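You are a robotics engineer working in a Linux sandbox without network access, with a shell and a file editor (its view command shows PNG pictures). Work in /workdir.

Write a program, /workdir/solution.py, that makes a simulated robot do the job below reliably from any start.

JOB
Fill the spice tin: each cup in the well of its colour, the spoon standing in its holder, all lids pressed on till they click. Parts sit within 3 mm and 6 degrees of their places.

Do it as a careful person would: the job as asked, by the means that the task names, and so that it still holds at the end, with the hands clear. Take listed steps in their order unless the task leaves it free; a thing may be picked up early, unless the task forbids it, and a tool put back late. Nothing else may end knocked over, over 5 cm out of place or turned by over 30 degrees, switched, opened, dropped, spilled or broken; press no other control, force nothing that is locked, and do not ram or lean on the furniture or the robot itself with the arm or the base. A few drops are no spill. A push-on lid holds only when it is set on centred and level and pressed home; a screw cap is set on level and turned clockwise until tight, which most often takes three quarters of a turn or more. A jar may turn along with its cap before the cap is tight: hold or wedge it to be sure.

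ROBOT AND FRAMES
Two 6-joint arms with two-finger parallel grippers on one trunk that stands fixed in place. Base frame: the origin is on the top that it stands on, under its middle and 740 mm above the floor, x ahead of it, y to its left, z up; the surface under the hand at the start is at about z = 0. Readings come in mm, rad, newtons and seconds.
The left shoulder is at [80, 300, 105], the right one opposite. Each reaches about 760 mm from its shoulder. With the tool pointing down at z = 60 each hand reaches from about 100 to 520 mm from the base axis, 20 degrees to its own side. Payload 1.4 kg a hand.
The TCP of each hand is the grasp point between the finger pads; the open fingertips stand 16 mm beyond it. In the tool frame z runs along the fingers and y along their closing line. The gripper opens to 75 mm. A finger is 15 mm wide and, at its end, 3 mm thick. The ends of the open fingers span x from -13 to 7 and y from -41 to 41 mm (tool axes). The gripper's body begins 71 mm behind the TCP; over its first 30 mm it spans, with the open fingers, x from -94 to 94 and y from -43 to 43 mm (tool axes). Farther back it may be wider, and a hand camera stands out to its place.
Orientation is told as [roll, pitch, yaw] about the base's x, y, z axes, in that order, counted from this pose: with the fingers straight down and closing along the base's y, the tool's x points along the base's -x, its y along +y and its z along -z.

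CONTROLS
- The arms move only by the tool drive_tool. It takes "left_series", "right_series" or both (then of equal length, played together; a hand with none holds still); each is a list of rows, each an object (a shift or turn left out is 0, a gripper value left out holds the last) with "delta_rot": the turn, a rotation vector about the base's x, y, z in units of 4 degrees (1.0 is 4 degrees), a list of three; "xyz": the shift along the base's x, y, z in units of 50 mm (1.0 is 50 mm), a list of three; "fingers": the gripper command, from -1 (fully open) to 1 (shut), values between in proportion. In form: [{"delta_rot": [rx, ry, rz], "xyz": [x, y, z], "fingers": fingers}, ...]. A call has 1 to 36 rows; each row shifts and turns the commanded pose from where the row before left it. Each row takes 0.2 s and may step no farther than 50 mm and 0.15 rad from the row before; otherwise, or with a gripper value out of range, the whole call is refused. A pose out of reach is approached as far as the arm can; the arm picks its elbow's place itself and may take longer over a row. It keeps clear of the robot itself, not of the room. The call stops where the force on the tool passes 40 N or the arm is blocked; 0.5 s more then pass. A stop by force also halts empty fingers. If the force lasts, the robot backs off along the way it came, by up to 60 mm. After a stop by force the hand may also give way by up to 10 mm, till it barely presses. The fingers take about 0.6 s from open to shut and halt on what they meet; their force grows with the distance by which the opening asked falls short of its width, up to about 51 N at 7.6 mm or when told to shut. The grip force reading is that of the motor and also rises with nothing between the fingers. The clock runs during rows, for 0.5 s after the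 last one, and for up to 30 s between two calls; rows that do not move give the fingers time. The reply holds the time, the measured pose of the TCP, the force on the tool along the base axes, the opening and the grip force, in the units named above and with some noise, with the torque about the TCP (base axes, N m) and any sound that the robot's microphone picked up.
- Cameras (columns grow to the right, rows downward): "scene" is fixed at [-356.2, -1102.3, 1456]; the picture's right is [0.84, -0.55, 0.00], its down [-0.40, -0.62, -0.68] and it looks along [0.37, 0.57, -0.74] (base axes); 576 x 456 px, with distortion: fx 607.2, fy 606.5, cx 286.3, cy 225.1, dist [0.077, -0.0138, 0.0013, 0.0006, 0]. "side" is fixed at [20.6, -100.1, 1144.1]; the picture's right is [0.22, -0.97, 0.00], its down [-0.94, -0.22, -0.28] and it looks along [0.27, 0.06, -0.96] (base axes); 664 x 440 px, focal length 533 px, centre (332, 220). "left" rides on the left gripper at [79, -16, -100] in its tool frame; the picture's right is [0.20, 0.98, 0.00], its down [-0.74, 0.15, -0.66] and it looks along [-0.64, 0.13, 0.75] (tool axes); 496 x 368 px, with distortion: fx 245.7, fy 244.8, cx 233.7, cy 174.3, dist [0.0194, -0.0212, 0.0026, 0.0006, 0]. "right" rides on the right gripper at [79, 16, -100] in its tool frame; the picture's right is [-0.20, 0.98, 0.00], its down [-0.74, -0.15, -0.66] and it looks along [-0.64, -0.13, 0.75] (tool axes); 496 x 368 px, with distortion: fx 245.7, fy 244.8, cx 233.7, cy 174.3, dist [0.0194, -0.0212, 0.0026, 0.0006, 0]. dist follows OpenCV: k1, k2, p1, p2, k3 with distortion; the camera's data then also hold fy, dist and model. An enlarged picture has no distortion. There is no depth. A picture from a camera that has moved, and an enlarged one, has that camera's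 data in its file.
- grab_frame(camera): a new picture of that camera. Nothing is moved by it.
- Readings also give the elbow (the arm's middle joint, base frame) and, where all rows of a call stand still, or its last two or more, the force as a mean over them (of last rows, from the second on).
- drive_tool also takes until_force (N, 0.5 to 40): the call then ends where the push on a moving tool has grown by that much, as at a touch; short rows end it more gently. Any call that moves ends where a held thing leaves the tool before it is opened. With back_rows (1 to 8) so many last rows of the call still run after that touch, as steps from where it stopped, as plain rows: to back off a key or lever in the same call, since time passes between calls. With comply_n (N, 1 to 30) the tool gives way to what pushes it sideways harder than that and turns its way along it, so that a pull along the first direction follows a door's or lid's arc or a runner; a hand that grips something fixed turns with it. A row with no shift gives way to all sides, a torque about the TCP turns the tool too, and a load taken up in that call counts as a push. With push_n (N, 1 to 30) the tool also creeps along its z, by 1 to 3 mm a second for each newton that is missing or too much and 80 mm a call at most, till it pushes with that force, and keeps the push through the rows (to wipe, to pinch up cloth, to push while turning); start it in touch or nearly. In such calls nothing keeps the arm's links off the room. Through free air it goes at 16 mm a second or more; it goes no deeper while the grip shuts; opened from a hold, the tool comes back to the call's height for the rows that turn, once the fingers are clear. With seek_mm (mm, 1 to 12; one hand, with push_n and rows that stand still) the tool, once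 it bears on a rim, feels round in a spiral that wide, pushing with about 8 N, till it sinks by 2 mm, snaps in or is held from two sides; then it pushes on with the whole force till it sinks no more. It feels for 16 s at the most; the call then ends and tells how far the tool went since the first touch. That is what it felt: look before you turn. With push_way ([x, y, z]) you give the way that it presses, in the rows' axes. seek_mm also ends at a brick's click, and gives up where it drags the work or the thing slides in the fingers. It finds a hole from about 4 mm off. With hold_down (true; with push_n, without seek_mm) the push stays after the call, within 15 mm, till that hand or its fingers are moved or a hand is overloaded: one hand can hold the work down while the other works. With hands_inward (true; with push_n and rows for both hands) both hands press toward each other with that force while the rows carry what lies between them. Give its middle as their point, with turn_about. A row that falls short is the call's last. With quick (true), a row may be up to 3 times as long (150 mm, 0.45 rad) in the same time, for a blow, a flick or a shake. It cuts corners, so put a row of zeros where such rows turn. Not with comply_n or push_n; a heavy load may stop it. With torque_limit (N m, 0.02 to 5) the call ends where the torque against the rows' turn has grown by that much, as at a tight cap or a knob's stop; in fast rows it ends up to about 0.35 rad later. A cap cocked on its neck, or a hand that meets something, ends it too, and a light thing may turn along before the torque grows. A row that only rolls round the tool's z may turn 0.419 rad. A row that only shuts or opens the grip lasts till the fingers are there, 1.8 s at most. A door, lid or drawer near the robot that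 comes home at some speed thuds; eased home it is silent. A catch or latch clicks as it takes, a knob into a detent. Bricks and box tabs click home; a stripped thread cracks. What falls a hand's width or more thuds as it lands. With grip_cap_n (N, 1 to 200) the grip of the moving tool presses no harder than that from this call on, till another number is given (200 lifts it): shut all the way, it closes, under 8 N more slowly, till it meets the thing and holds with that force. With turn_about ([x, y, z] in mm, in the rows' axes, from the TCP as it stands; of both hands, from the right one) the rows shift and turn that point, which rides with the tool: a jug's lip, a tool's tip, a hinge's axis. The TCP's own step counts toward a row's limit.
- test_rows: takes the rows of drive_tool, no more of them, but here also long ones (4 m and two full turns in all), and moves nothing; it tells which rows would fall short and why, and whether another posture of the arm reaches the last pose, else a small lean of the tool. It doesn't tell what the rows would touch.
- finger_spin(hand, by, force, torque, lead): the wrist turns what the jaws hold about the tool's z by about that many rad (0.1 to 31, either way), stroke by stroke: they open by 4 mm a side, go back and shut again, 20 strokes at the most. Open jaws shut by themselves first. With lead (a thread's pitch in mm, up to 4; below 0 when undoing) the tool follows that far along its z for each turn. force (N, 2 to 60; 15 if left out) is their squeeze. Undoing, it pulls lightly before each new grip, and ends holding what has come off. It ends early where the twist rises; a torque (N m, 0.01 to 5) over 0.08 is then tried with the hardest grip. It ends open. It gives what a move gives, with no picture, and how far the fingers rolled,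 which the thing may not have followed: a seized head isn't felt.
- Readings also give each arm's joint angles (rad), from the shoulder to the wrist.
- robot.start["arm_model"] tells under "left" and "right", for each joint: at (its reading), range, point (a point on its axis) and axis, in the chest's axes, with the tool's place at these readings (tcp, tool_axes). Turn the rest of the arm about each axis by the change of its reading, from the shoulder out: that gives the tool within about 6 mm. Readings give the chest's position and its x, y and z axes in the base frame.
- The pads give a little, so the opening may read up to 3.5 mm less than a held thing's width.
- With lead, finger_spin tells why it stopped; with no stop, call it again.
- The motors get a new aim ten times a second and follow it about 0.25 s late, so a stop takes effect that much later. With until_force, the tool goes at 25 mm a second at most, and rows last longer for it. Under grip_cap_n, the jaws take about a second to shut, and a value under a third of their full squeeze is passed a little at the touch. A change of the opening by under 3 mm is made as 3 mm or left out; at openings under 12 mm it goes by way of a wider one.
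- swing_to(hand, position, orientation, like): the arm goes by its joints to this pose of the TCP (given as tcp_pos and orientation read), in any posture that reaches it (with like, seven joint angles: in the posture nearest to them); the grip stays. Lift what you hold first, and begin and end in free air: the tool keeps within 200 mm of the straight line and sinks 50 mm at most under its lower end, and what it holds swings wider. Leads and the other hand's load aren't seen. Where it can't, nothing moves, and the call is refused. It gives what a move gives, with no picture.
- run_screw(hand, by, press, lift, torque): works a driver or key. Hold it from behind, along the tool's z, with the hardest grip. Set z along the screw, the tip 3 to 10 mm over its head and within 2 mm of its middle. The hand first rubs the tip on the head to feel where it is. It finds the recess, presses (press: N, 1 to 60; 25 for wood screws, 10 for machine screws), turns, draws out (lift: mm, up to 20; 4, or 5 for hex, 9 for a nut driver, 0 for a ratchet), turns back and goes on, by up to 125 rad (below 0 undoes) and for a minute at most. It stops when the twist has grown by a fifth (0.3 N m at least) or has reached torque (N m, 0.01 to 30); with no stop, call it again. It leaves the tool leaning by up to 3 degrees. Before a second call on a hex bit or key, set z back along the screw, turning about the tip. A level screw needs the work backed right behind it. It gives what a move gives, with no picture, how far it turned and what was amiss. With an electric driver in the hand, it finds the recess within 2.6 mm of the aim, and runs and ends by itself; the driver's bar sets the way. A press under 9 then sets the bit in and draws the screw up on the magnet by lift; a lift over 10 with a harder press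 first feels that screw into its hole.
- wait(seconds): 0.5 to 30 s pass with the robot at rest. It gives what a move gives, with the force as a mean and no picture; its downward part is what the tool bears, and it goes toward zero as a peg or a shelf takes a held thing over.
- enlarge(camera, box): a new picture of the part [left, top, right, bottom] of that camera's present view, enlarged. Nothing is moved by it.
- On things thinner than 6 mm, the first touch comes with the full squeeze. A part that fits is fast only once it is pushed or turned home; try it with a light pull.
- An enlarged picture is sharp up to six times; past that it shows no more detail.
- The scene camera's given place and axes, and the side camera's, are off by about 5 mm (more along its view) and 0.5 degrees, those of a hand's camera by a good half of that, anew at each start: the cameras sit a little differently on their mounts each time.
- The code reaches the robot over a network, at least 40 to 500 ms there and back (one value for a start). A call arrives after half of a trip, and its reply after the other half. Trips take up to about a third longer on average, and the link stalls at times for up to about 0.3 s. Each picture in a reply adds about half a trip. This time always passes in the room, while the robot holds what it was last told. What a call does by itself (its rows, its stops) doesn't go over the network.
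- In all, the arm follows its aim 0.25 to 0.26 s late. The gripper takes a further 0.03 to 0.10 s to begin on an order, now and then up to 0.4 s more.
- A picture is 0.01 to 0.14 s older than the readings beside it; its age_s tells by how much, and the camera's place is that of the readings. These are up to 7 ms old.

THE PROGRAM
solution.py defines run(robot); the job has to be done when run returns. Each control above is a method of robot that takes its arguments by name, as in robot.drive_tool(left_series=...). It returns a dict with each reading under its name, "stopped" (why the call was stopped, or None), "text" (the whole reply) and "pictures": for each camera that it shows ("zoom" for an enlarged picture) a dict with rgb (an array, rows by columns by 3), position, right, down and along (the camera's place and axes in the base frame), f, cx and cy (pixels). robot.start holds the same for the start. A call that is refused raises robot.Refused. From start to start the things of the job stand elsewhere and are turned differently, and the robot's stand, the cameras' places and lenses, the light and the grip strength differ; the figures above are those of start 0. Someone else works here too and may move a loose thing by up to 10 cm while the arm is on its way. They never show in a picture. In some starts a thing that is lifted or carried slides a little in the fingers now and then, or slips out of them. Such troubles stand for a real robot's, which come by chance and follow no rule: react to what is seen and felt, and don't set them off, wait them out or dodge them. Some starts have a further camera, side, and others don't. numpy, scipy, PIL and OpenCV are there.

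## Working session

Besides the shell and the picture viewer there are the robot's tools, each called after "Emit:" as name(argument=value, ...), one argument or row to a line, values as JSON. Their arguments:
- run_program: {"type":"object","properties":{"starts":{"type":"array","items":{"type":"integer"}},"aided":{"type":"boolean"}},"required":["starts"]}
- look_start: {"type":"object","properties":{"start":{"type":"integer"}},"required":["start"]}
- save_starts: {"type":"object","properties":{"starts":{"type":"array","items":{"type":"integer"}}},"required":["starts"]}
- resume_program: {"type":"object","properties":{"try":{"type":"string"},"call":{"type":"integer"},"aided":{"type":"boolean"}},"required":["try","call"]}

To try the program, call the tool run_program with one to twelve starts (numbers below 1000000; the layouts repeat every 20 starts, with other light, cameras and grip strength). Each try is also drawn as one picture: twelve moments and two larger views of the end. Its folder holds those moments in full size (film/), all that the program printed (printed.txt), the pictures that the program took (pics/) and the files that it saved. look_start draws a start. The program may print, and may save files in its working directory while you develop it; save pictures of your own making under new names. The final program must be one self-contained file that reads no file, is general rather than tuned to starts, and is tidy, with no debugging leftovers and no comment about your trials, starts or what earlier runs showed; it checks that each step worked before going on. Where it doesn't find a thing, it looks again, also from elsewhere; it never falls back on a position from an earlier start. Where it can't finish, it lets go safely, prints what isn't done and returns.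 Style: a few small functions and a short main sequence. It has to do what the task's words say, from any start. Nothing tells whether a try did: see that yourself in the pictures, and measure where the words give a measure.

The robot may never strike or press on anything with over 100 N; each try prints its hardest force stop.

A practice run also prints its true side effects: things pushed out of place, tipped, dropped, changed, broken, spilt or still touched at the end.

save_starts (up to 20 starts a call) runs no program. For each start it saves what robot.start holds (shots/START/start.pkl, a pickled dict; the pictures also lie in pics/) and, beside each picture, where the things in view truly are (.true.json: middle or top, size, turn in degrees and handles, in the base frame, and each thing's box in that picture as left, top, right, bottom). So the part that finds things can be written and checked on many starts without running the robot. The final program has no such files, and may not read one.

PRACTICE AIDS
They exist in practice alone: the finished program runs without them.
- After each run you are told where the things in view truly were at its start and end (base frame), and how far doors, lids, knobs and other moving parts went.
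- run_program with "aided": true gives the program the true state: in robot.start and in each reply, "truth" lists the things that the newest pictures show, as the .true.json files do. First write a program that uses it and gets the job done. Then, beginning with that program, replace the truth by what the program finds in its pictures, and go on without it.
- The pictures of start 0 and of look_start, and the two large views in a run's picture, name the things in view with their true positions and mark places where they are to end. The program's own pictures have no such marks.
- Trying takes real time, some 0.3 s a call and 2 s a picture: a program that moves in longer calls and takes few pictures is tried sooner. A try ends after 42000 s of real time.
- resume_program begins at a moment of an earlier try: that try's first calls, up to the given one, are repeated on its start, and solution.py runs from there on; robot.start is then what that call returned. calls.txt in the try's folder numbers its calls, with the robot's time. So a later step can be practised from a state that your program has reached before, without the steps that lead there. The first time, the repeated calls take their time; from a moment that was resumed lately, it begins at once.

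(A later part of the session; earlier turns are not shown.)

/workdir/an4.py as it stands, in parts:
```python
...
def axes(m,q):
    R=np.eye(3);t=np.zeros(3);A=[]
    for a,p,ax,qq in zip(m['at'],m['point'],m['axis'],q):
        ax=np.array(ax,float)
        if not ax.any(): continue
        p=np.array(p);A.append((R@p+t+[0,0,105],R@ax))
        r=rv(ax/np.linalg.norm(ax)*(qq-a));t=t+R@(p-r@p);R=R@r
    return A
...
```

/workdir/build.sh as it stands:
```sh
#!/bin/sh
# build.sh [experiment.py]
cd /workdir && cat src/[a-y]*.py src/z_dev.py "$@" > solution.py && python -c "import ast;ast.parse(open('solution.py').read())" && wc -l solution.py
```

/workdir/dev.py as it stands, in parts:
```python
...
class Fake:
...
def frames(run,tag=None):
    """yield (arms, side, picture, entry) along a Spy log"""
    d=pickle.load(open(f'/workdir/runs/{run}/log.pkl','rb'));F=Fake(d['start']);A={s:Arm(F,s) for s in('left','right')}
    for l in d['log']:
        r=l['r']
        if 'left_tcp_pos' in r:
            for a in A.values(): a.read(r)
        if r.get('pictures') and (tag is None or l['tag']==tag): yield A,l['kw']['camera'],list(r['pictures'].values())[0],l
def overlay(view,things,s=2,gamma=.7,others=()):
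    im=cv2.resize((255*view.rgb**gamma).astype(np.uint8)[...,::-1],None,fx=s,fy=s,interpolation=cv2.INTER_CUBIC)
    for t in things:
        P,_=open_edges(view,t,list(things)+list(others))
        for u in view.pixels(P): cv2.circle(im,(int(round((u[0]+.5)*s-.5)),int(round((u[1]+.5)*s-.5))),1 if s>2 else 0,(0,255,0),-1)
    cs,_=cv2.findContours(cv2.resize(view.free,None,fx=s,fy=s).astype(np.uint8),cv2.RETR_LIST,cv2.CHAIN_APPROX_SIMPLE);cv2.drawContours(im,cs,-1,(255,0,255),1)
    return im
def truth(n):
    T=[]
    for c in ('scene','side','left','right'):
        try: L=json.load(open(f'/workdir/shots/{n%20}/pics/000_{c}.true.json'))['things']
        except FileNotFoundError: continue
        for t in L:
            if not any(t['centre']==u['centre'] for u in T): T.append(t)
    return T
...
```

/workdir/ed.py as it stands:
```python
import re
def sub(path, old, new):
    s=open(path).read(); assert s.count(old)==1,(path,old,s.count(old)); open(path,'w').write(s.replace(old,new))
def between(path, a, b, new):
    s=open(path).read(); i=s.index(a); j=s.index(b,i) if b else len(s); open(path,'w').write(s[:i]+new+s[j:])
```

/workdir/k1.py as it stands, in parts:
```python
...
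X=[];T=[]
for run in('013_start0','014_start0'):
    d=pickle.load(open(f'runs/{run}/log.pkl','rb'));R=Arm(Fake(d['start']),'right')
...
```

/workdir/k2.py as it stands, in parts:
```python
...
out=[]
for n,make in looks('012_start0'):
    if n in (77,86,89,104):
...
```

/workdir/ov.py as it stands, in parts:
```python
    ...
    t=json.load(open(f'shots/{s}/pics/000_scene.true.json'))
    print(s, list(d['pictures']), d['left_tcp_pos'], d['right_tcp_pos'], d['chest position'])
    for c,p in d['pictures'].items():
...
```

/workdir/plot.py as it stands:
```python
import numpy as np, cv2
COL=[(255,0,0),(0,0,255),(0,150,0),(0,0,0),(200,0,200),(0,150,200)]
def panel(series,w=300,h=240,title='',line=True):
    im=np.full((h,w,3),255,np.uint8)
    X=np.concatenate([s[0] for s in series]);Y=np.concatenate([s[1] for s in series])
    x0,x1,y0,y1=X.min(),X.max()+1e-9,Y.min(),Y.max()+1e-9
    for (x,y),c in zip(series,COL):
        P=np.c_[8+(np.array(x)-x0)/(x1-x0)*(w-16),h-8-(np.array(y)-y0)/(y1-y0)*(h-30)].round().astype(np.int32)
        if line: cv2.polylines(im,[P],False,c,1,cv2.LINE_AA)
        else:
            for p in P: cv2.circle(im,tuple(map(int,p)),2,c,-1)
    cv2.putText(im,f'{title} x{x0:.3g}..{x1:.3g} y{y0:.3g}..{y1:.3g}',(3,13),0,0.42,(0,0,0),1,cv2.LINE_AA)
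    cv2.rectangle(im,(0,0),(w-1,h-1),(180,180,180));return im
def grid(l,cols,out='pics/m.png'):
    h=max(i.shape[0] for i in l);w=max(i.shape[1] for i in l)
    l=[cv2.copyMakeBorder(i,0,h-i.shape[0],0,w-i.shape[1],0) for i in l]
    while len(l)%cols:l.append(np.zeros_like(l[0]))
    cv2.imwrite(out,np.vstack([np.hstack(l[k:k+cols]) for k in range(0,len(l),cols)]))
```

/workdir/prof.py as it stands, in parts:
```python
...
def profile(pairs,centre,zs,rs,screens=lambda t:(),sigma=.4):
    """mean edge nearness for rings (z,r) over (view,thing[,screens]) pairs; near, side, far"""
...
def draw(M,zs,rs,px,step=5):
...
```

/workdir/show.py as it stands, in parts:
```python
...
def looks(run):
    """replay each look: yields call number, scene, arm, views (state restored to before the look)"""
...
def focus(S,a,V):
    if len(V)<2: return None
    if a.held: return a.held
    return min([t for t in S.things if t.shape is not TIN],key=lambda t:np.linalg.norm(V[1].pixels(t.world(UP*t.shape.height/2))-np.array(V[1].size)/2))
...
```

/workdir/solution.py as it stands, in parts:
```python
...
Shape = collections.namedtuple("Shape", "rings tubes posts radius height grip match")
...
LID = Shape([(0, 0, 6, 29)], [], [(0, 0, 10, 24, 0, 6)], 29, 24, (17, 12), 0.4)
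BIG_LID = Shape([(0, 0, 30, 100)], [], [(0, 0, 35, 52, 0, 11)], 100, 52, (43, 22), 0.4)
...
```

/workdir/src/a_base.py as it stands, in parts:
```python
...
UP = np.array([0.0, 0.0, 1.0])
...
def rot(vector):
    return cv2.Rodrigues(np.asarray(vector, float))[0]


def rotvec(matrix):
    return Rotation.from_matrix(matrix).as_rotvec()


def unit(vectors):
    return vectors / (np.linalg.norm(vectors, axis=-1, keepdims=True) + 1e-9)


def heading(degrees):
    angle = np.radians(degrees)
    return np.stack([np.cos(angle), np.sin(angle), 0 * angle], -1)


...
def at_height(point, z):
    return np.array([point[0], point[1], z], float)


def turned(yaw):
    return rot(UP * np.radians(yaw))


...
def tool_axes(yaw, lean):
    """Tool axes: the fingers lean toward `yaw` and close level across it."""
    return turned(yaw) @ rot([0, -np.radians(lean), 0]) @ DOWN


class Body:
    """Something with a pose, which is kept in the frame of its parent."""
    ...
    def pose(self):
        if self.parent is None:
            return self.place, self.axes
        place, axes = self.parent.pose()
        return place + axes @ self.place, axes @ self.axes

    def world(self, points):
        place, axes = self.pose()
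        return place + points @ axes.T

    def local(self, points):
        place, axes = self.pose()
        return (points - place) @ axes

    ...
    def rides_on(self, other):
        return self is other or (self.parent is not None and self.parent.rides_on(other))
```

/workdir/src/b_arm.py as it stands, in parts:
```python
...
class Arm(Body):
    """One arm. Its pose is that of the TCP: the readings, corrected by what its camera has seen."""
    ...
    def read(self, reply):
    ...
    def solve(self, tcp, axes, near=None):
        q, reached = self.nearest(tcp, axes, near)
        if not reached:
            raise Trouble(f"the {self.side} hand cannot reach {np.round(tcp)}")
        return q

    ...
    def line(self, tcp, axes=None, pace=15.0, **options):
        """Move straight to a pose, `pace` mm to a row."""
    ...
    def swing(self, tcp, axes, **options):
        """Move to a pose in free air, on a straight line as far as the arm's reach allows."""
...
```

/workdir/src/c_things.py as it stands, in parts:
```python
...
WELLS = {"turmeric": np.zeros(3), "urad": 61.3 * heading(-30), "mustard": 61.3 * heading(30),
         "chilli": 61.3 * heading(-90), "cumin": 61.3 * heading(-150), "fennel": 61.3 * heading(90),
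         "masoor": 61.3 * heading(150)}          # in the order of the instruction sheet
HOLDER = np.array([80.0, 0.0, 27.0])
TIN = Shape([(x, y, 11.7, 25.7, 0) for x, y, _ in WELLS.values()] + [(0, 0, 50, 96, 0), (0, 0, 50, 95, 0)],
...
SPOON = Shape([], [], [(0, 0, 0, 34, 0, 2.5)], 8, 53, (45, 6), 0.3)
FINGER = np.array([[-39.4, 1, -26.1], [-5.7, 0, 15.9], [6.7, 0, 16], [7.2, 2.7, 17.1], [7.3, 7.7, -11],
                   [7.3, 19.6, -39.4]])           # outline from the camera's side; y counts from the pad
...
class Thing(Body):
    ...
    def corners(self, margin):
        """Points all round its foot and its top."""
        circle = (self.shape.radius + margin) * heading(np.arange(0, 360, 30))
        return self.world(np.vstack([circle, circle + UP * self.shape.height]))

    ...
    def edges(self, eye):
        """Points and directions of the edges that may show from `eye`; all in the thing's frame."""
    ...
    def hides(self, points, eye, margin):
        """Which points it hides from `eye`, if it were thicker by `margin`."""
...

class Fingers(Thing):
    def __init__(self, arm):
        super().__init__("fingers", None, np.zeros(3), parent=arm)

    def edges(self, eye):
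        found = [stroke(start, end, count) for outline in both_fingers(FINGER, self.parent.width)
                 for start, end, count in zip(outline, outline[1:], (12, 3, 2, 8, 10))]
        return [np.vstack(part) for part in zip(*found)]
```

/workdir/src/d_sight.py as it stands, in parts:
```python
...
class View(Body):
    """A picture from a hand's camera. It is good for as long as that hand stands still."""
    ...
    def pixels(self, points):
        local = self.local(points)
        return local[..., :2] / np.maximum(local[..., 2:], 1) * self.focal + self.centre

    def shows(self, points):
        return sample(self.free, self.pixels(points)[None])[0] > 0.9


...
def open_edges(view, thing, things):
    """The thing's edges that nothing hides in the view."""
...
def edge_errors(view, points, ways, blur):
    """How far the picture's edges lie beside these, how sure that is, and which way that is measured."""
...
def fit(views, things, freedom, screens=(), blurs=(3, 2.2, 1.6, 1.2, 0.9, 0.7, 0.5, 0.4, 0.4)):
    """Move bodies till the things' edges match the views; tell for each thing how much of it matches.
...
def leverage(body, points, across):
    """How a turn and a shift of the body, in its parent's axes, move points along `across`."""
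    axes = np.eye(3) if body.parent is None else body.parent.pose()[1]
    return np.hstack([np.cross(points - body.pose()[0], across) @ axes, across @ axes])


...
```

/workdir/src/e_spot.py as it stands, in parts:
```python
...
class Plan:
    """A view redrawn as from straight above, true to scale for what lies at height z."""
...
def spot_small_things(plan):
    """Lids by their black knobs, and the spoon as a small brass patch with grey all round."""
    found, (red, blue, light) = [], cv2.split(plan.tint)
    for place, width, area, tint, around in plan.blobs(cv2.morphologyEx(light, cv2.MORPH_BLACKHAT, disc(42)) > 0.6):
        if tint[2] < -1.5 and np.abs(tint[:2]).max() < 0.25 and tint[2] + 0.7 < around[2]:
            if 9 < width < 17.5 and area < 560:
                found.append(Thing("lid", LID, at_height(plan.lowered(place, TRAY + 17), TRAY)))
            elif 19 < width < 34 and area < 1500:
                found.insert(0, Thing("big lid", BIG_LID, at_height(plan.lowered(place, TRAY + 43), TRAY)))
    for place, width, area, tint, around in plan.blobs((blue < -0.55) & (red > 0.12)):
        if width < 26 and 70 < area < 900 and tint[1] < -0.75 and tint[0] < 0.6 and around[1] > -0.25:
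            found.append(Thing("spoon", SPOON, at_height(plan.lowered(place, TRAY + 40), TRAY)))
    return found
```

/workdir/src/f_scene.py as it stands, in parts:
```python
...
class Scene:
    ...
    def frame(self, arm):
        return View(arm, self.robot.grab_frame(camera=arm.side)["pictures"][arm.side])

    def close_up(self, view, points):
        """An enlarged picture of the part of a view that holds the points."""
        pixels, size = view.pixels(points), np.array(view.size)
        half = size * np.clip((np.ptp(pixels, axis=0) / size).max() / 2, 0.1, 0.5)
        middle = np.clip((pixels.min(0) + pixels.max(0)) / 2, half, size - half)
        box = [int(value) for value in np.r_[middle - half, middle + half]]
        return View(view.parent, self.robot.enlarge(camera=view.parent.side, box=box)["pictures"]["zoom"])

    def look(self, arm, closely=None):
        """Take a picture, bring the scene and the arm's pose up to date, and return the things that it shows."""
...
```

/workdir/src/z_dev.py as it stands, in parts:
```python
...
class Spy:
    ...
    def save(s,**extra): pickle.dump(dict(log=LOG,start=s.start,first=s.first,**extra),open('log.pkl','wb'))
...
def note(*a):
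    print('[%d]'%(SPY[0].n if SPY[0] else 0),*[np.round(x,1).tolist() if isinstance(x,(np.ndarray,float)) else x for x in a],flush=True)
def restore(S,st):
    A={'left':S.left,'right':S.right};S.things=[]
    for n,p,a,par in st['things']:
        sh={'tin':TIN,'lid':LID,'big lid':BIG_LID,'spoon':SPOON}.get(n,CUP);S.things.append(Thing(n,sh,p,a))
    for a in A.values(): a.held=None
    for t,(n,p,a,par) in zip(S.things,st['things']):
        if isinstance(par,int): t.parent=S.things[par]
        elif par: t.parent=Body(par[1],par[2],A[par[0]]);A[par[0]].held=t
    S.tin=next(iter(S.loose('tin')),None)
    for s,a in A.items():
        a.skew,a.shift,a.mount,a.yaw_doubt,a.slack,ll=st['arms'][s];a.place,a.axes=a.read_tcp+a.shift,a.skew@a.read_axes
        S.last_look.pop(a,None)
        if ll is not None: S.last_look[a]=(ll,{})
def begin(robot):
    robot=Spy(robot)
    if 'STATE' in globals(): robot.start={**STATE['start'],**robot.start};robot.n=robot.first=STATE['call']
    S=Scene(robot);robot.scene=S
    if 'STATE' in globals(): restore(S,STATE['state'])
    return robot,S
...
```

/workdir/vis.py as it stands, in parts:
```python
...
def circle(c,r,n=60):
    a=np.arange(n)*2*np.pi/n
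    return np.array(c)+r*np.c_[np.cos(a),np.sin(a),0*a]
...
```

View /workdir/pics/m.jpg

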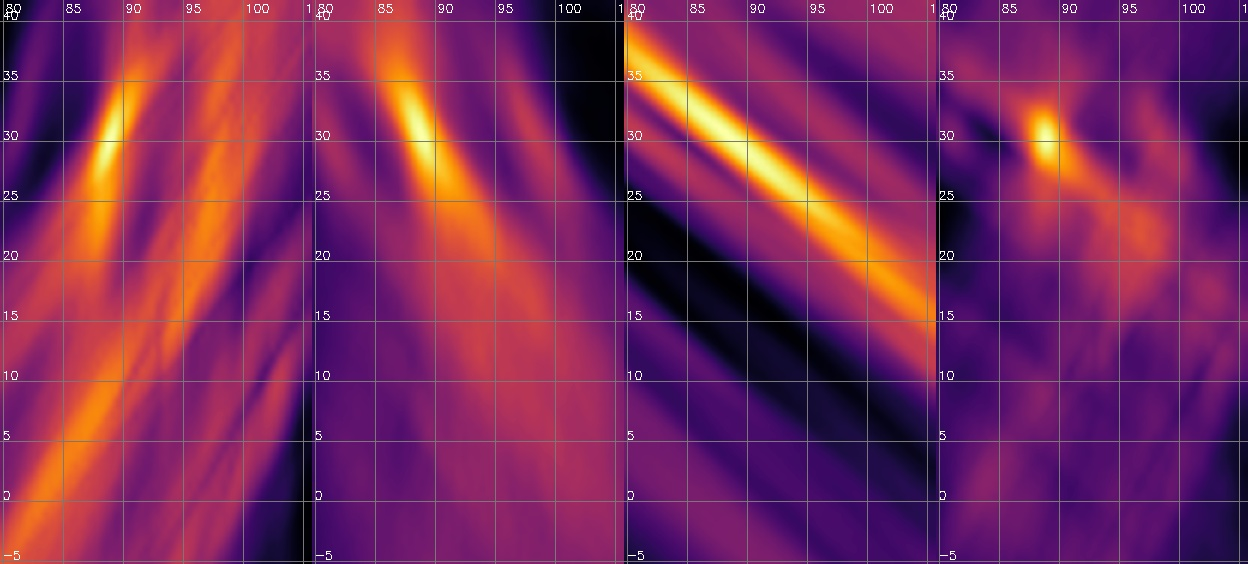

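```bash
cd /workdir; cat > k4.py <<'EOF'
from prof import *
from show import *
H=[];C=[]
for run in('012_start0','013_start0'):
  for n,make in looks(run):
    S,a,V=make()
    if len(V)<2 or n<40 or 73<n<88: continue
    seen=S.look(a,focus(S,a,V))
    if S.tin not in seen: continue
    for v in V:
        import copy
        b=Body(*a.pose());w=copy.copy(v);w.parent=b
        T=[Thing(t.name,t.shape,*t.pose()) for t in S.things];tin=T[S.things.index(S.tin)]
        if v is V[1]: H.append((w,tin,[t for t in T if t.shape is not LID]))
print(len(H))
zs,rs=np.arange(5,36,.25),np.arange(1,9,.25)
out=[]
for x in (79,80,81):
    M=profile(H,np.array([x,0,0.]),zs,rs);out+=draw(M,zs,rs,6,2)[-1:];m=M.mean(0);i,j=np.unravel_index(m.argmax(),m.shape);print(x,zs[i],rs[j],m.max())
M=profile(H,np.array([80,0,0.]),zs,rs);out+=draw(M,zs,rs,6,2)[:3]
grid(out,6,'pics/m.jpg')
EOF
python k4.py
cat > x4.py <<'EOF'
def run(robot):
    robot,S=begin(robot);L,R=S.left,S.right
    R.swing(np.array([250,-150,200.]),tool_axes(60,10))
    T=robot.start['truth']
    for cam in('scene','side'):
        p=robot.start['pictures'].get(cam)
        if not p: continue
        for name in('big',):
            for t in T:
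                if name in t['name']:
                    d=np.array(t['centre'])-p['position'];u=np.array([d@p['right'],d@p['down']])/(d@p['along'])*p['f']+[p['cx'],p['cy']]
                    h=125*p['f']/(d@p['along']);note(cam,u,h)
                    try: robot.enlarge(camera=cam,box=[int(u[0]-h),int(u[1]-h*.8),int(u[0]+h),int(u[1]+h*.8)])
                    except Exception as e: note(str(e))
    big=[t for t in T if 'big' in t['name']][0];c=np.array(big['centre'])
    for off,z,yaw,lean in(((-10,-20),120,-70,10),((0,0),75,-20,12),((-40,60),90,-70,25),((-100,0),90,-10,40)):
        R.swing(at_height(c+np.r_[off,0],130),tool_axes(yaw,lean));R.line(at_height(R.place,z));v=S.frame(R)
        S.close_up(v,Thing('b',BIG_LID,at_height(c,4)).corners(0))
        R.line(at_height(R.place,130))
    robot.save()
EOF
./build.sh x4.py; python - <<'EOF'
from dev import *
print([(n,t['centre'],'side' in pickle.load(open(f'shots/{n}/start.pkl','rb'))['pictures']) for n in range(20) for t in truth(n) if 'big' in t['name']])
EOF
```

```text
28
79 31.5 3.25 0.6192171982035085
80 30.5 3.25 0.667154810780616
81 29.5 3.25 0.6971001388308755
876 solution.py
[(13, [352.0, -569.0, 30.0], True), (14, [355.0, -460.0, 30.0], True), (16, [338.0, -446.0, 30.0], True)]
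```

View /workdir/pics/m.jpg

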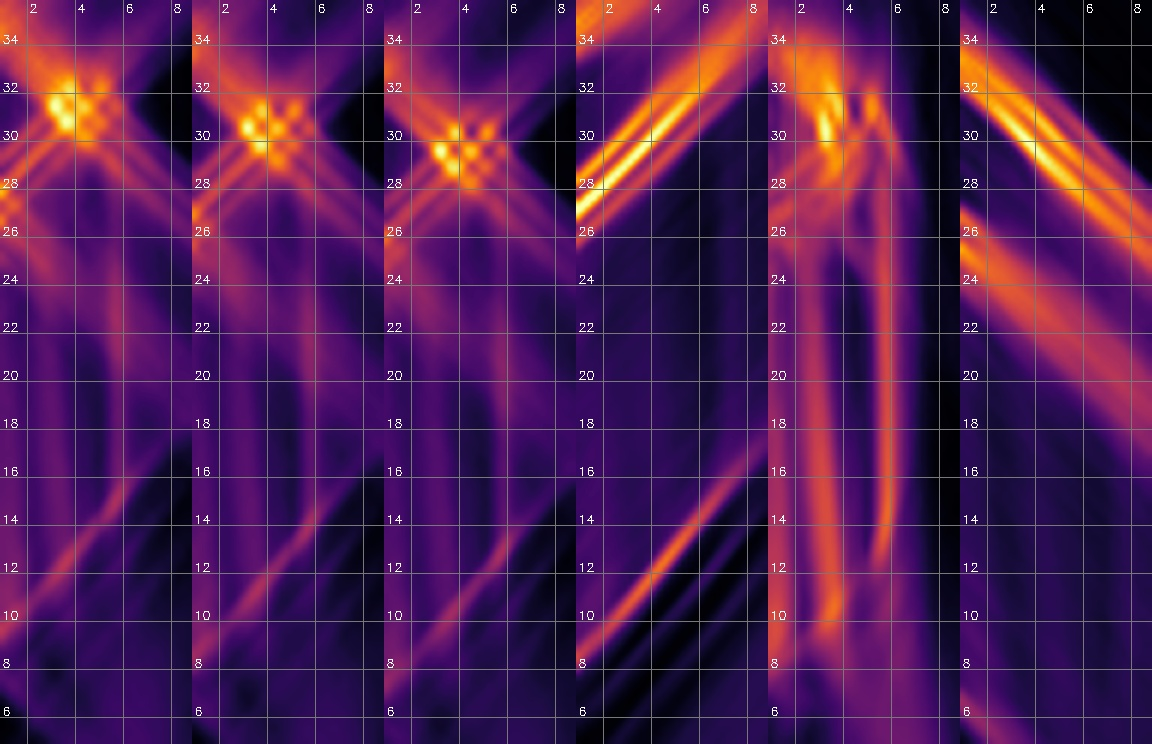

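Emit:
run_program(
  starts=[14],
  aided=true,
)

```text
start 14: the program ran to its end; ended at 34 s after 23 calls; force stops 0; side effects: none; picture: runs/017_start14/film.png
truly, at the start (base frame, mm): round spice tin middle [385.0, -101.0, 25.0], turned -89.0 degrees; mustard cup middle [240.0, 97.0, 25.0], turned -92.0 degrees; masoor cup middle [242.0, 189.0, 25.0], turned -92.0 degrees; turmeric cup middle [245.0, 281.0, 25.0], turned -92.0 degrees; fennel cup middle [248.0, 373.0, 25.0], turned -92.0 degrees; cumin cup middle [344.0, 94.0, 25.0], turned -92.0 degrees; chilli cup middle [346.0, 186.0, 25.0], turned -92.0 degrees; urad cup middle [349.0, 278.0, 25.0], turned -92.0 degrees; clear cup lid middle [352.0, 370.0, 16.0], turned -92.0 degrees; clear cup lid middle [448.0, 91.0, 16.0], turned -92.0 degrees; clear cup lid middle [450.0, 183.0, 16.0], turned -92.0 degrees; clear cup lid middle [453.0, 275.0, 16.0], turned -92.0 degrees; clear cup lid middle [246.0, -290.0, 16.0], turned -88.0 degrees; clear cup lid middle [350.0, -285.0, 16.0], turned -88.0 degrees; clear cup lid middle [454.0, -281.0, 16.0], turned -88.0 degrees; big window lid middle [355.0, -460.0, 30.0], turned -88.0 degrees
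truly, at the end (base frame, mm): round spice tin middle [385.0, -101.0, 25.0], turned -89.0 degrees; mustard cup middle [240.0, 97.0, 25.0], turned -92.0 degrees; masoor cup middle [242.0, 189.0, 25.0], turned -92.0 degrees; turmeric cup middle [245.0, 281.0, 25.0], turned -92.0 degrees; fennel cup middle [248.0, 373.0, 25.0], turned -92.0 degrees; cumin cup middle [344.0, 94.0, 25.0], turned -92.0 degrees; chilli cup middle [346.0, 186.0, 25.0], turned -92.0 degrees; urad cup middle [349.0, 278.0, 25.0], turned -92.0 degrees; clear cup lid middle [352.0, 370.0, 16.0], turned -92.0 degrees; clear cup lid middle [448.0, 91.0, 16.0], turned -92.0 degrees; clear cup lid middle [450.0, 183.0, 16.0], turned -92.0 degrees; clear cup lid middle [453.0, 275.0, 16.0], turned -92.0 degrees; clear cup lid middle [246.0, -290.0, 16.0], turned -88.0 degrees; clear cup lid middle [350.0, -285.0, 16.0], turned -88.0 degrees; clear cup lid middle [454.0, -281.0, 16.0], turned -88.0 degrees; big window lid middle [355.0, -460.0, 30.0], turned -88.0 degrees
[1] scene [353.1, 299.4] 36.2
[2] side [323.7, 338.8] 52.7
```

```bash
cd /workdir; python - <<'EOF'
from dev import *
L=pickle.load(open('runs/017_start14/log.pkl','rb'))['log']
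ims=[]
for i,l in enumerate(L):
    if l['name']=='enlarge':
        p=l['r']['pictures']['zoom'];print(i,p['rgb'].shape,p['f']);ims.append(cv2.resize(p['rgb'][...,::-1],(560,420),interpolation=cv2.INTER_CUBIC))
grid(ims,3,'pics/m.jpg')
EOF
```

```text
1 (454, 576, 3) 4761.5
2 (440, 664, 3) 1967.2
6 (369, 496, 3) 237.2
11 (369, 496, 3) 238.0
16 (369, 496, 3) 437.3
21 (369, 496, 3) 510.4
```

View /workdir/pics/m.jpg

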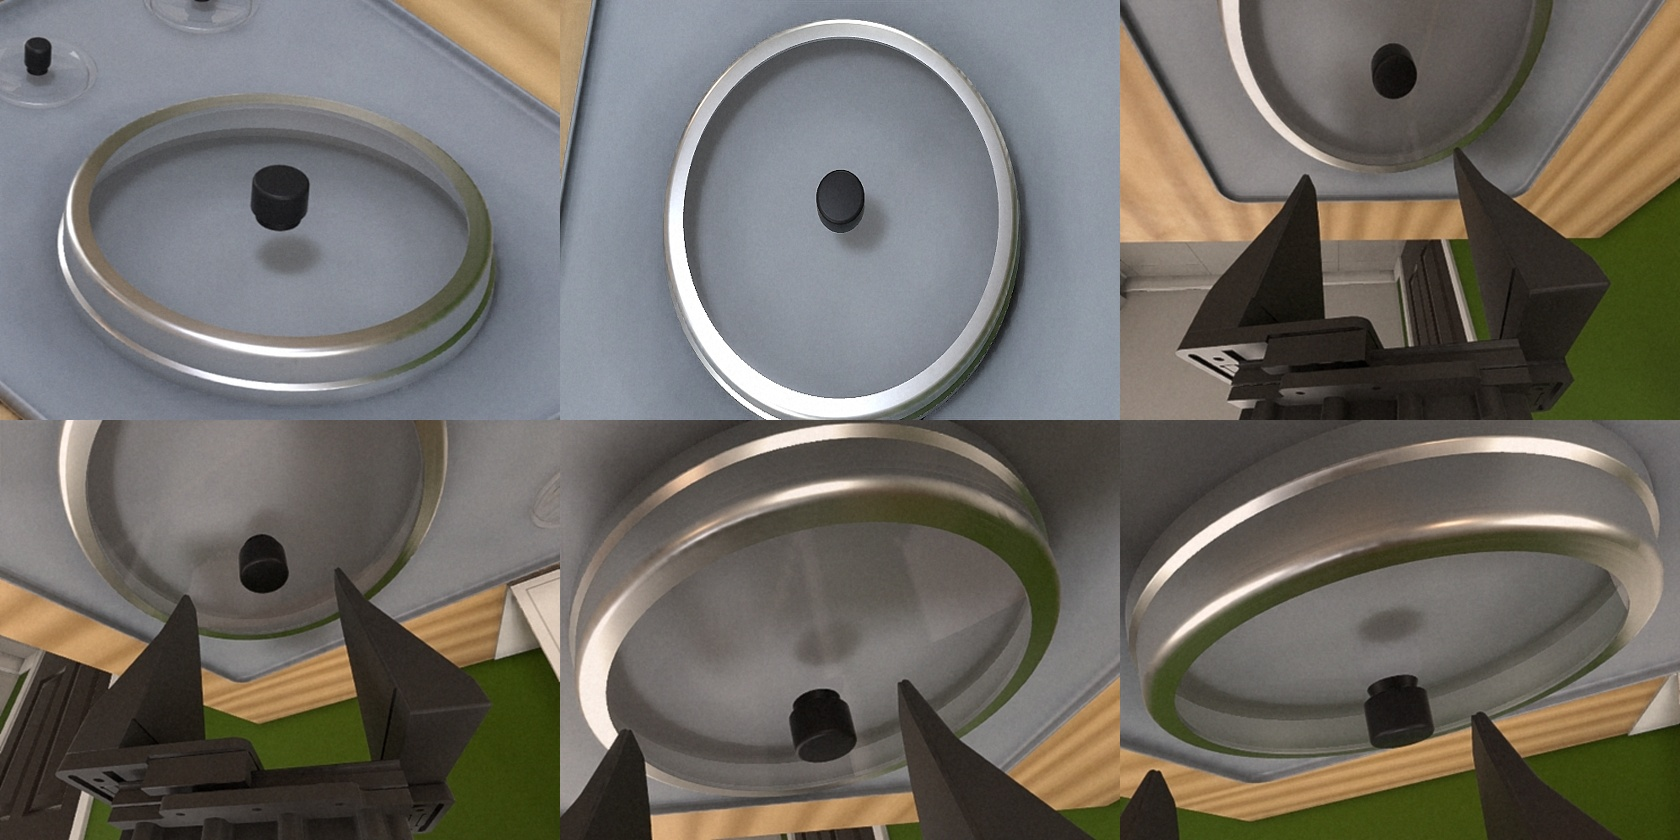

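```bash
cd /workdir; cat > k5.py <<'EOF'
from prof import *
from scipy.optimize import minimize
d=pickle.load(open('runs/017_start14/log.pkl','rb'));L=d['log'];F=Fake(d['start'])
def views():
    out=[]
    for i,l in enumerate(L):
        if 'right_tcp_pos' in l['r']: last=l['r']
        if l['name']=='enlarge':
            a=Arm(F,'right');a.read(last);v=View(a,l['r']['pictures']['zoom'])
            if l['kw']['camera']!='right': v.free[:]=1;v.free[:4]=v.free[-4:]=0;v.free[:,:4]=v.free[:,-4:]=0
            out.append((v,a,l['kw']['camera']))
    return out
V=views()
def shape(p): return Shape([(0,0,p[0],p[1],0),(0,0,51.5,p[4]-.4,-1),(0,0,p[2],p[3],1)],[],[(0,0,36,50,0,p[4])],100,52,None,.4)
p=np.array([30,88.,31,9,11]);T=[]
for v,a,c in V:
    t=Thing('b',shape(p),[355,-460,4]);T.append(t)
    K=Thing('k',Shape([(0,0,51.5,10.6,-1),(0,0,31,9,1)],[],[(0,0,36,50,0,11)],11,52,None,.4),t.place)
    for k in range(2): fit([v],[K],{K:([0,0,0],[30,30,0])},[],blurs=(10,10,8,6,4,3,2,1))
    t.place=K.place
def free(t,a,c): return {t:([0,0,0],[9,9,0]),a:([3,3,0],[0,0,6])} if c=='right' else {t:([0,0,0],[9,9,0])}
for it in range(14):
    N=np.zeros((5,5));b=np.zeros(5);blur=max(3-.4*it,.5)
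    for (v,a,c),t in zip(V,T):
        t.shape=shape(p);fr=free(t,a,c);sup=fit([v],[t],fr,[t],blurs=(blur,blur))
        eye=t.local(v.pose()[0]);P0,W=t.edges(eye);P=t.world(P0);ok=v.shows(P)&~t.hides(P,v.pose()[0],-.4)
        e,w,ac=edge_errors(v,P[ok],W[ok],blur);cols=[]
        for k in range(5):
            t.shape=shape(p+np.eye(5)[k]*1e-4);cols.append((((t.edges(eye)[0]-P0)[ok]/1e-4)*ac).sum(1))
        t.shape=shape(p);A=np.array(cols).T
        B=np.hstack([(int(t.rides_on(x))-v.rides_on(x))*leverage(x,P[ok],ac) for x in fr]);pr=np.concatenate([1/(np.r_[np.radians(x),y]+1e-5)**2 for x,y in fr.values()])
        H=np.linalg.inv(B.T@(w[:,None]*B)+np.diag(pr));AB=A.T@(w[:,None]*B)
        N+=A.T@(w[:,None]*A)-AB@H@AB.T;b+=A.T@(w*e)-AB@H@B.T@(w*e)
    p=p+np.linalg.solve(N+.05*np.eye(5),b)
print(p,np.sqrt(np.diag(np.linalg.inv(N+.05*np.eye(5)))));print([(t.place,a.place-a.read_tcp,np.degrees(rotvec(a.axes@a.read_axes.T))) for t,(v,a,c) in zip(T,V)])
zs,rs=np.arange(-4,36,.5),np.arange(82,104,.5)
grid(draw(profile([(v,t,[]) for (v,a,c),t in zip(V,T)],np.zeros(3),zs,rs),zs,rs,6),4,'pics/m.jpg')
EOF
python k5.py
```

```text
[29.35 88.77 32.83 11.22 12.48] [0.25 0.1  0.41 0.3  0.11]
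[(array([ 345.85, -465.25,    4.  ]), array([0., 0., 0.]), array([0., 0., 0.])), (array([ 353.44, -455.6 ,    4.  ]), array([0., 0., 0.]), array([0., 0., 0.])), (array([ 347.29, -455.81,    4.  ]), array([0.  , 0.  , 0.52]), array([-0.18,  0.53,  0.  ])), (array([ 352.41, -455.96,    4.  ]), array([-0.  ,  0.  ,  0.03]), array([-1.68, -0.93,  0.02])), (array([ 350.27, -447.78,    4.  ]), array([ 0.  , -0.  , -3.34]), array([ 0.38, -2.44,  0.04])), (array([ 384.35, -466.83,    4.  ]), array([-0.  ,  0.  ,  4.18]), array([-0.86,  1.06, -0.  ]))]
```

View /workdir/pics/m.jpg

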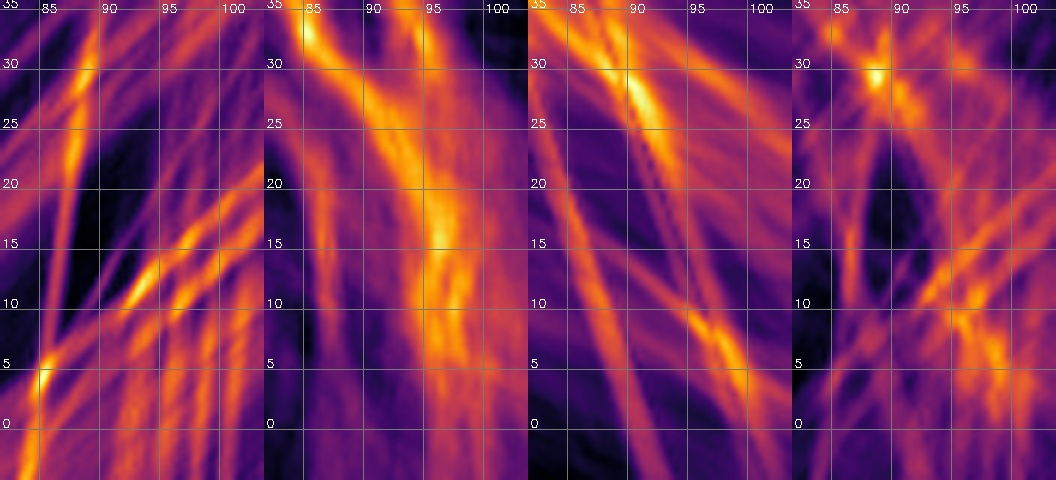

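```bash
cd /workdir; python - <<'EOF'
s=open('k5.py').read()
s=s.replace("p=np.array([30,88.,31,9,11])","p=np.array([32,87.,33,11,12.5])").replace("(0,0,51.5,10.6,-1),(0,0,31,9,1)],[],[(0,0,36,50,0,11)]","(0,0,51.5,12,-1),(0,0,33,11,1)],[],[(0,0,36,50,0,12.5)]")
s=s.replace("    for k in range(2): fit([v],[K]","""    P=Plan(v,45) if c=='right' else None
    g=cv2.GaussianBlur(v.lab[...,0],None,6)+100*(1-v.free);u=v.pixels(K.world(UP*43));yy,xx=np.indices(g.shape);g=g+np.hypot(xx-u[0],yy-u[1])*.1;j=np.unravel_index(g.argmin(),g.shape)
    e,A=v.pose();ray=A@np.r_[(np.array(j[::-1])-v.centre)/v.focal,1];K.place=at_height(e+ray*(47-e[2])/ray[2],4)
    for k in range(2): fit([v],[K]""").replace("blurs=(10,10,8,6,4,3,2,1)","blurs=(4,3,2,1,1)")
s=s[:s.index("zs,rs=")]+"""
ims=[]
for (v,a,c),t in zip(V,T):
    im=(255*v.rgb[...,::-1]**.7).astype(np.uint8).copy()
    for u in v.pixels(open_edges(v,t,[t])[0]): cv2.circle(im,tuple(np.round(u).astype(int).tolist()),1,(0,255,0),-1)
    for z,r in((0,100),(9,100),(12,97)):
        for u in v.pixels(t.world(z*UP+r*heading(np.arange(0,360,4.)))): cv2.circle(im,tuple(np.round(u).astype(int).tolist()),1,(0,0,255) if z else (255,0,0),-1)
    ims.append(cv2.resize(im,(560,420)))
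grid(ims,3,'pics/m.jpg')
"""
open('k5.py','w').write(s)
EOF
python k5.py
```

```text
[31.36 85.16 32.44 10.78 12.47] [0.23 0.08 0.5  0.47 0.11]
[(array([ 347.29, -463.86,    4.  ]), array([0., 0., 0.]), array([0., 0., 0.])), (array([ 354.1 , -459.98,    4.  ]), array([0., 0., 0.]), array([0., 0., 0.])), (array([ 346.57, -453.12,    4.  ]), array([ 0.  , -0.  , -3.72]), array([0.38, 0.69, 0.01])), (array([ 351.19, -455.5 ,    4.  ]), array([ 0.  ,  0.  , -0.91]), array([-1.8 , -0.23,  0.04])), (array([ 347.53, -441.31,    4.  ]), array([ 0.  , -0.  , -8.21]), array([-0.3 , -3.13,  0.05])), (array([ 333.24, -450.87,    4.  ]), array([-0.  , -0.  , -0.99]), array([ 0.72, -2.62, -0.01]))]
```

View /workdir/pics/m.jpg

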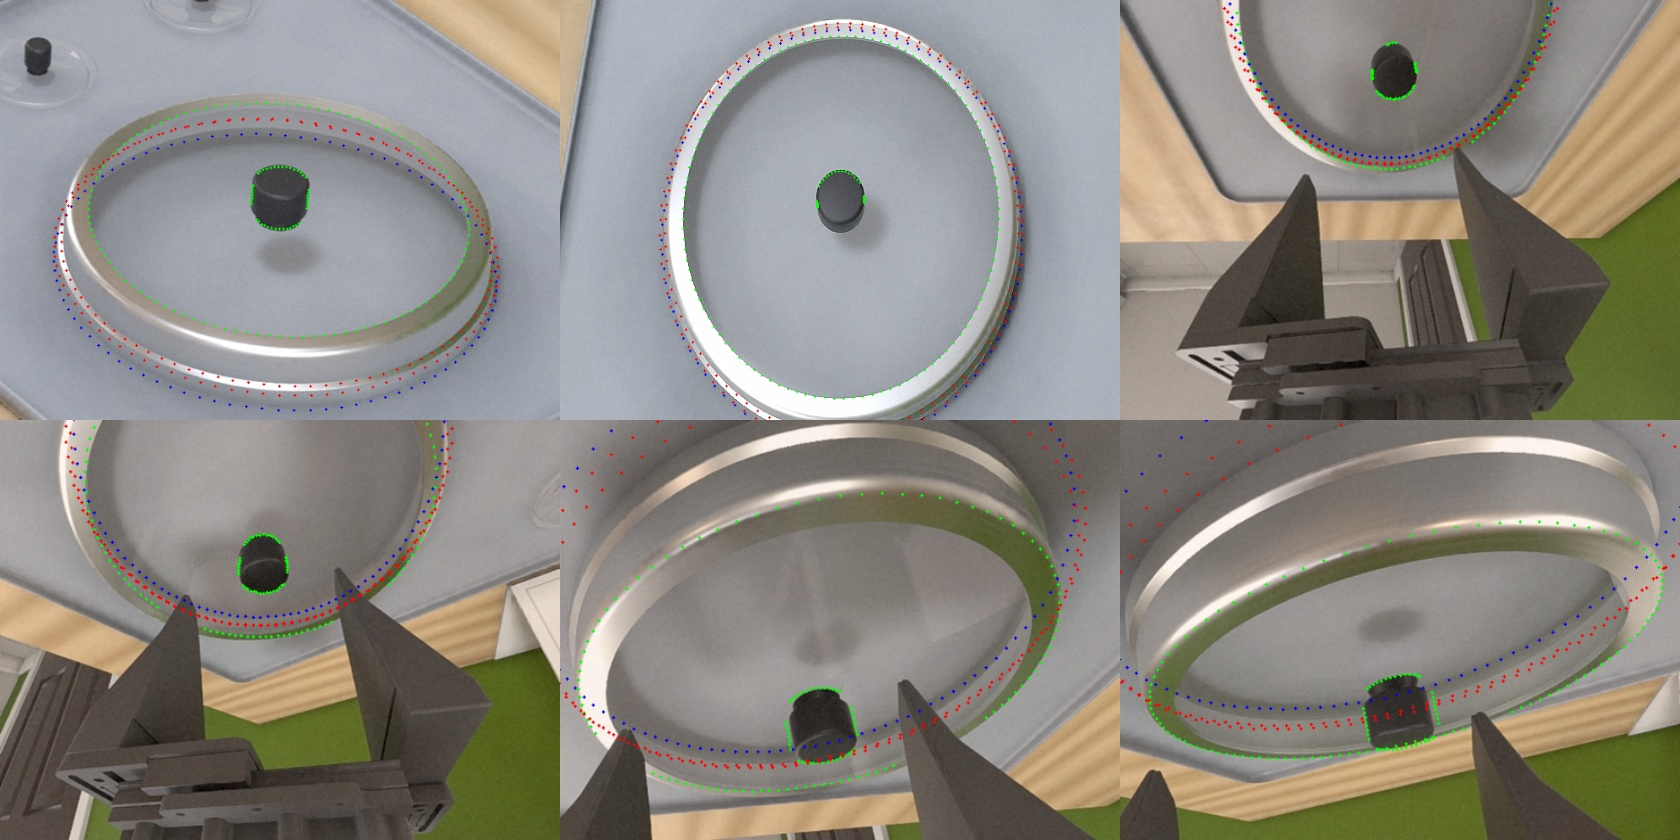

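```bash
cd /workdir; python - <<'EOF'
s=open('k5.py').read()
s=s.replace("p=np.array([32,87.,33,11,12.5])","p=np.array([31.3,85.1,32.4,10.8,12.5])")
i=s.index("    for k in range(2): fit([v],[K]");j=s.index("def free(")
s=s[:i]+"""    best=(0,)
    for pitch in ((-4,-3,-2,-1,0,1,2,3,4) if c=='right' else (0,)):
        a.axes=rot(a.read_axes[:,1]*np.radians(pitch))@a.read_axes;a.place=a.read_tcp.copy()
        e,A=v.pose();ray=A@np.r_[(np.array(j[::-1])-v.centre)/v.focal,1];K.place=at_height(e+ray*(47-e[2])/ray[2],4)
        fit([v],[K],{K:([0,0,0],[30,30,0])},[],blurs=(4,3,2,1,1));t.place=K.place
        sup=fit([v],[t],{t:([0,0,0],[9,9,0]),a:([2,2,0],[0,0,3])} if c=='right' else {t:([0,0,0],[9,9,0])},[t],blurs=(2,1.5,1,1,.7,.5,.4))[t]
        if sup>best[0]: best=(sup,t.place,a.place,a.axes,pitch)
    print(best[0],best[-1]);t.place,a.place,a.axes=best[1:4]
"""+s[j:].replace("max(3-.4*it,.5)","max(1.2-.2*it,.4)")
s=s[:s.index("ims=[]")]+"""zs,rs=np.arange(-4,36,.5),np.arange(82,104,.5)
grid(draw(profile([(v,t,[]) for (v,a,c),t in zip(V,T)],np.zeros(3),zs,rs),zs,rs,6),4,'pics/m.jpg')
"""
open('k5.py','w').write(s)
EOF
python k5.py
```

```text
0.7812885896166804 0
0.8616658965228339 0
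0.7236102154675959 2
0.8112070435888329 -4
0.6090364433230123 1
0.7491216984594522 -2
[30.37 85.22 31.43 11.08 12.6 ] [0.24 0.08 0.47 0.36 0.11]
[(array([ 347.94, -463.12,    4.  ]), array([0., 0., 0.]), array([0., 0., 0.])), (array([ 354.05, -459.84,    4.  ]), array([0., 0., 0.]), array([0., 0., 0.])), (array([ 346.34, -451.76,    4.  ]), array([ 0.  , -0.  , -4.17]), array([ 1.75,  0.91, -0.02])), (array([ 354.76, -455.51,    4.  ]), array([-0.  , -0.  ,  1.47]), array([ 0.96, -2.54, -0.08])), (array([ 348.85, -441.59,    4.  ]), array([-0.  , -0.  , -5.94]), array([ 0.74, -2.52,  0.03])), (array([ 332.53, -450.23,    4.  ]), array([-0. , -0. , -1.7]), array([ 0.95, -2.46, -0.05]))]
```

View /workdir/pics/m.jpg

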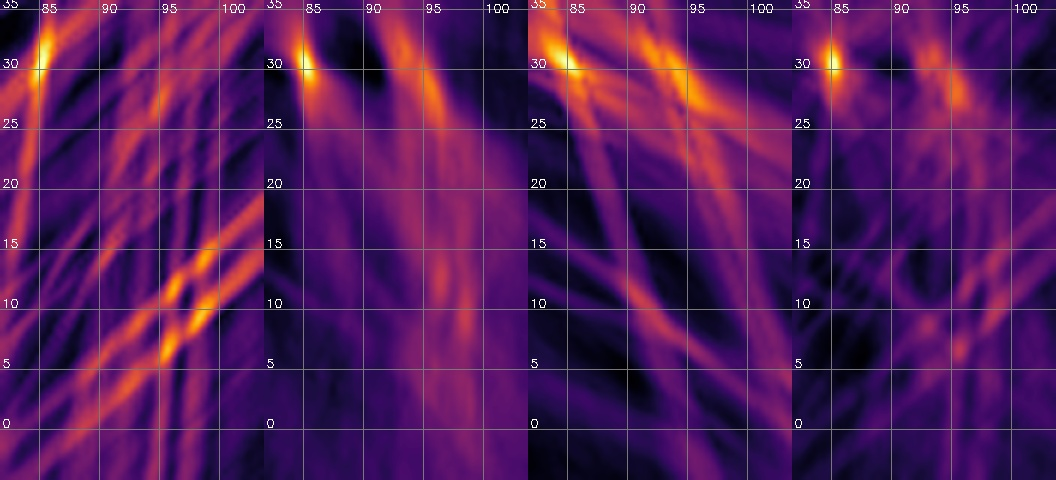

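```bash
cd /workdir; cat > /tmp/e.py <<'EOF'
from ed import *
between('src/c_things.py','HOLDER = ','FINGER = ','''HOLDER = np.array([82.2, 0.0, 29.3])              # the mouth of the spoon's holder
TIN = Shape([(x, y, 11.7, 25.7, 0) for x, y, _ in WELLS.values()]
            + [(0, 0, 50, 96, 0), (0, 0, 50, 95, 0), (82.2, 0, 28.6, 3.25, 0), (82.2, 0, 29, 5.5, -1)],
            [(0, 0, 0, 50, 95, 96)], [(82.2, 0, 12, 28.5, 0, 5.8)], 96, 50, None, 0.45)
CUP = Shape([(0, 0, 42, 28, 0), (0, 0, 42, 26.5, 0)], [(0, 0, 0, 42, 0, 28)], [], 28, 42, (38.5, 56), 0.55)
LID = Shape([(0, 0, 6, 29, 0), (0, 0, 6.8, 4.6, 1), (0, 0, 23.5, 5.65, -1)], [], [(0, 0, 11, 22.5, 0, 6)],
            29, 24, (17, 12), 0.4)
BIG_LID = Shape([(0, 0, 30.4, 85.2, 0), (0, 0, 28, 95.3, -1), (0, 0, 12.3, 96.2, 1), (0, 0, 9.5, 98.2, 1),
                 (0, 0, 31.4, 11.1, 1), (0, 0, 51.5, 12.2, -1)], [(0, 0, 0, 28, 88, 95.3)],
                [(0, 0, 35, 50.5, 0, 12.6)], 100, 52, (43, 25), 0.4)
SPOON = Shape([(0, 0, 0, 2.5, 1)], [(0, 0, 36, 51, 0, 2)], [(0, 0, 0, 34, 0, 2.5)], 8, 53, (44, 6), 0.35)
SPOON_IN_STAND = SPOON._replace(rings=[(0, 0, 0, 8, 1), (0, 0, 18, 5, 0), (0, 0, 17.6, 7.6, -1)],
                                posts=[(0, 0, 0, 17, 0, 8), (0, 0, 18, 34, 0, 2.5)])
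BOWL, BOWL_SIZE = np.array([-1.5, 0, 43.5]), np.array([4.5, 7.5, 9.5])    # half an ellipsoid, hollow toward -x
''')
sub('src/c_things.py','class Fingers(Thing):','''class Spoon(Thing):
    def edges(self, eye):
        """Those of its handle, the rim of its bowl, and the outline of the bowl's back."""
        found, circle = [super().edges(eye)], heading(np.arange(0, 360, 12))[:, :2]
        for facing in (np.array([1, 0, 0]), unit((eye - BOWL) / BOWL_SIZE)):
            across = unit(np.cross(facing, UP))
            points = circle @ [across, np.cross(across, facing)]
            points = points[(points[:, 0] >= 0) & (points[:, 2] > -0.9)]
            found.append((BOWL + points * BOWL_SIZE, unit(np.cross(facing, points) * BOWL_SIZE)))
        return [np.vstack(part) for part in zip(*found)]


class Fingers(Thing):''')
sub('src/e_spot.py','Thing("spoon", SPOON,','Spoon("spoon", SPOON_IN_STAND,')
sub('src/z_dev.py',"S.things.append(Thing(n,sh,p,a))","S.things.append(Thing(n,sh,p,a) if n!='spoon' else Spoon(n,SPOON if par is not None else SPOON_IN_STAND,p,a))")
EOF
PYTHONPATH=. python /tmp/e.py
cat > k6.py <<'EOF'
from prof import *
import dev
d=pickle.load(open('runs/007_start3/log.pkl','rb'));L=d['log'];F=Fake(d['start']);V=[]
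for i,l in enumerate(L):
    if 'left_tcp_pos' in l['r']: last=l['r']
    if i in(94,97,100):
        a=Arm(F,'left');a.read(last);v=View(a,l['r']['pictures']['zoom']);V.append((v,a))
px={0:(232,68),1:(227,158),2:(231,200)};T=[]
for k,(v,a) in enumerate(V):
    e,A=v.pose();ray=A@np.r_[(np.array(px[k])-v.centre)/v.focal,1];T.append(Spoon('spoon',SPOON_IN_STAND,at_height(e+ray*(47.5-e[2])/ray[2],4),turned(1)))
def setp(p):
    dev.BOWL[:]=[p[0],0,53-p[3]];dev.BOWL_SIZE[:]=[p[1],p[2],p[3]]
    sh=SPOON._replace(rings=[(0,0,0,p[4],1),(0,0,p[5],p[6],0),(0,0,p[5]-.4,p[4]-.4,-1)],posts=[(0,0,0,16,0,p[4]),(0,0,19,33,0,p[7])])
    for t in T: t.shape=sh
p=np.array([-1.5,4.5,7.5,9.5,8,18,5,2.5]);n=len(p)
for it in range(14):
    N=np.zeros((n,n));b=np.zeros(n);blur=max(1.6-.2*it,.3)
    for (v,a),t in zip(V,T):
        setp(p);fr={t:([0,0,0],[9,9,0]),a:([1,1,0],[0,0,2])};sup=fit([v],[t],fr,[t],blurs=(blur,blur))
        eye=t.local(v.pose()[0]);P0,W=t.edges(eye);P=t.world(P0);ok=v.shows(P)&~t.hides(P,v.pose()[0],-.4)
        e,w,ac=edge_errors(v,P[ok],W[ok],blur);cols=[]
        for k in range(n):
            setp(p+np.eye(n)[k]*1e-6);cols.append((((t.edges(eye)[0]-P0)[ok]/1e-6)*ac).sum(1))
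        setp(p);A=np.array(cols).T
        B=np.hstack([(int(t.rides_on(x))-v.rides_on(x))*leverage(x,P[ok],ac) for x in fr]);pr=np.concatenate([1/(np.r_[np.radians(x),y]+1e-5)**2 for x,y in fr.values()])
        H=np.linalg.inv(B.T@(w[:,None]*B)+np.diag(pr));AB=A.T@(w[:,None]*B)
        N+=A.T@(w[:,None]*A)-AB@H@AB.T;b+=A.T@(w*e)-AB@H@B.T@(w*e)
    reg=.3*np.eye(n);reg[2,2]=1e4
    p=p+np.linalg.solve(N+reg,b)
setp(p);print(p);print([(t.place,a.place-a.read_tcp,np.degrees(rotvec(a.axes@a.read_axes.T))) for t,(v,a) in zip(T,V)])
ims=[]
for k,((v,a),t) in enumerate(zip(V,T)):
    im=overlay(v,[t],3);x=px[k][0]*3;ims.append(im[:720,x-220:x+220])
grid(ims,3,'pics/m.jpg')
EOF
python k6.py
```

```text
[-2.1   0.94  7.5  10.08  6.79 15.9   3.76  2.48]
[(array([436.29, 347.28,   4.  ]), array([-0. , -0. , -0.9]), array([ 2.21,  0.97, -0.  ])), (array([441.57, 353.55,   4.  ]), array([-0.  , -0.  , -0.15]), array([ 3.32, -1.39, -0.07])), (array([436.82, 345.42,   4.  ]), array([ 0. , -0. , -4.4]), array([1.7, 0.2, 0. ]))]
```

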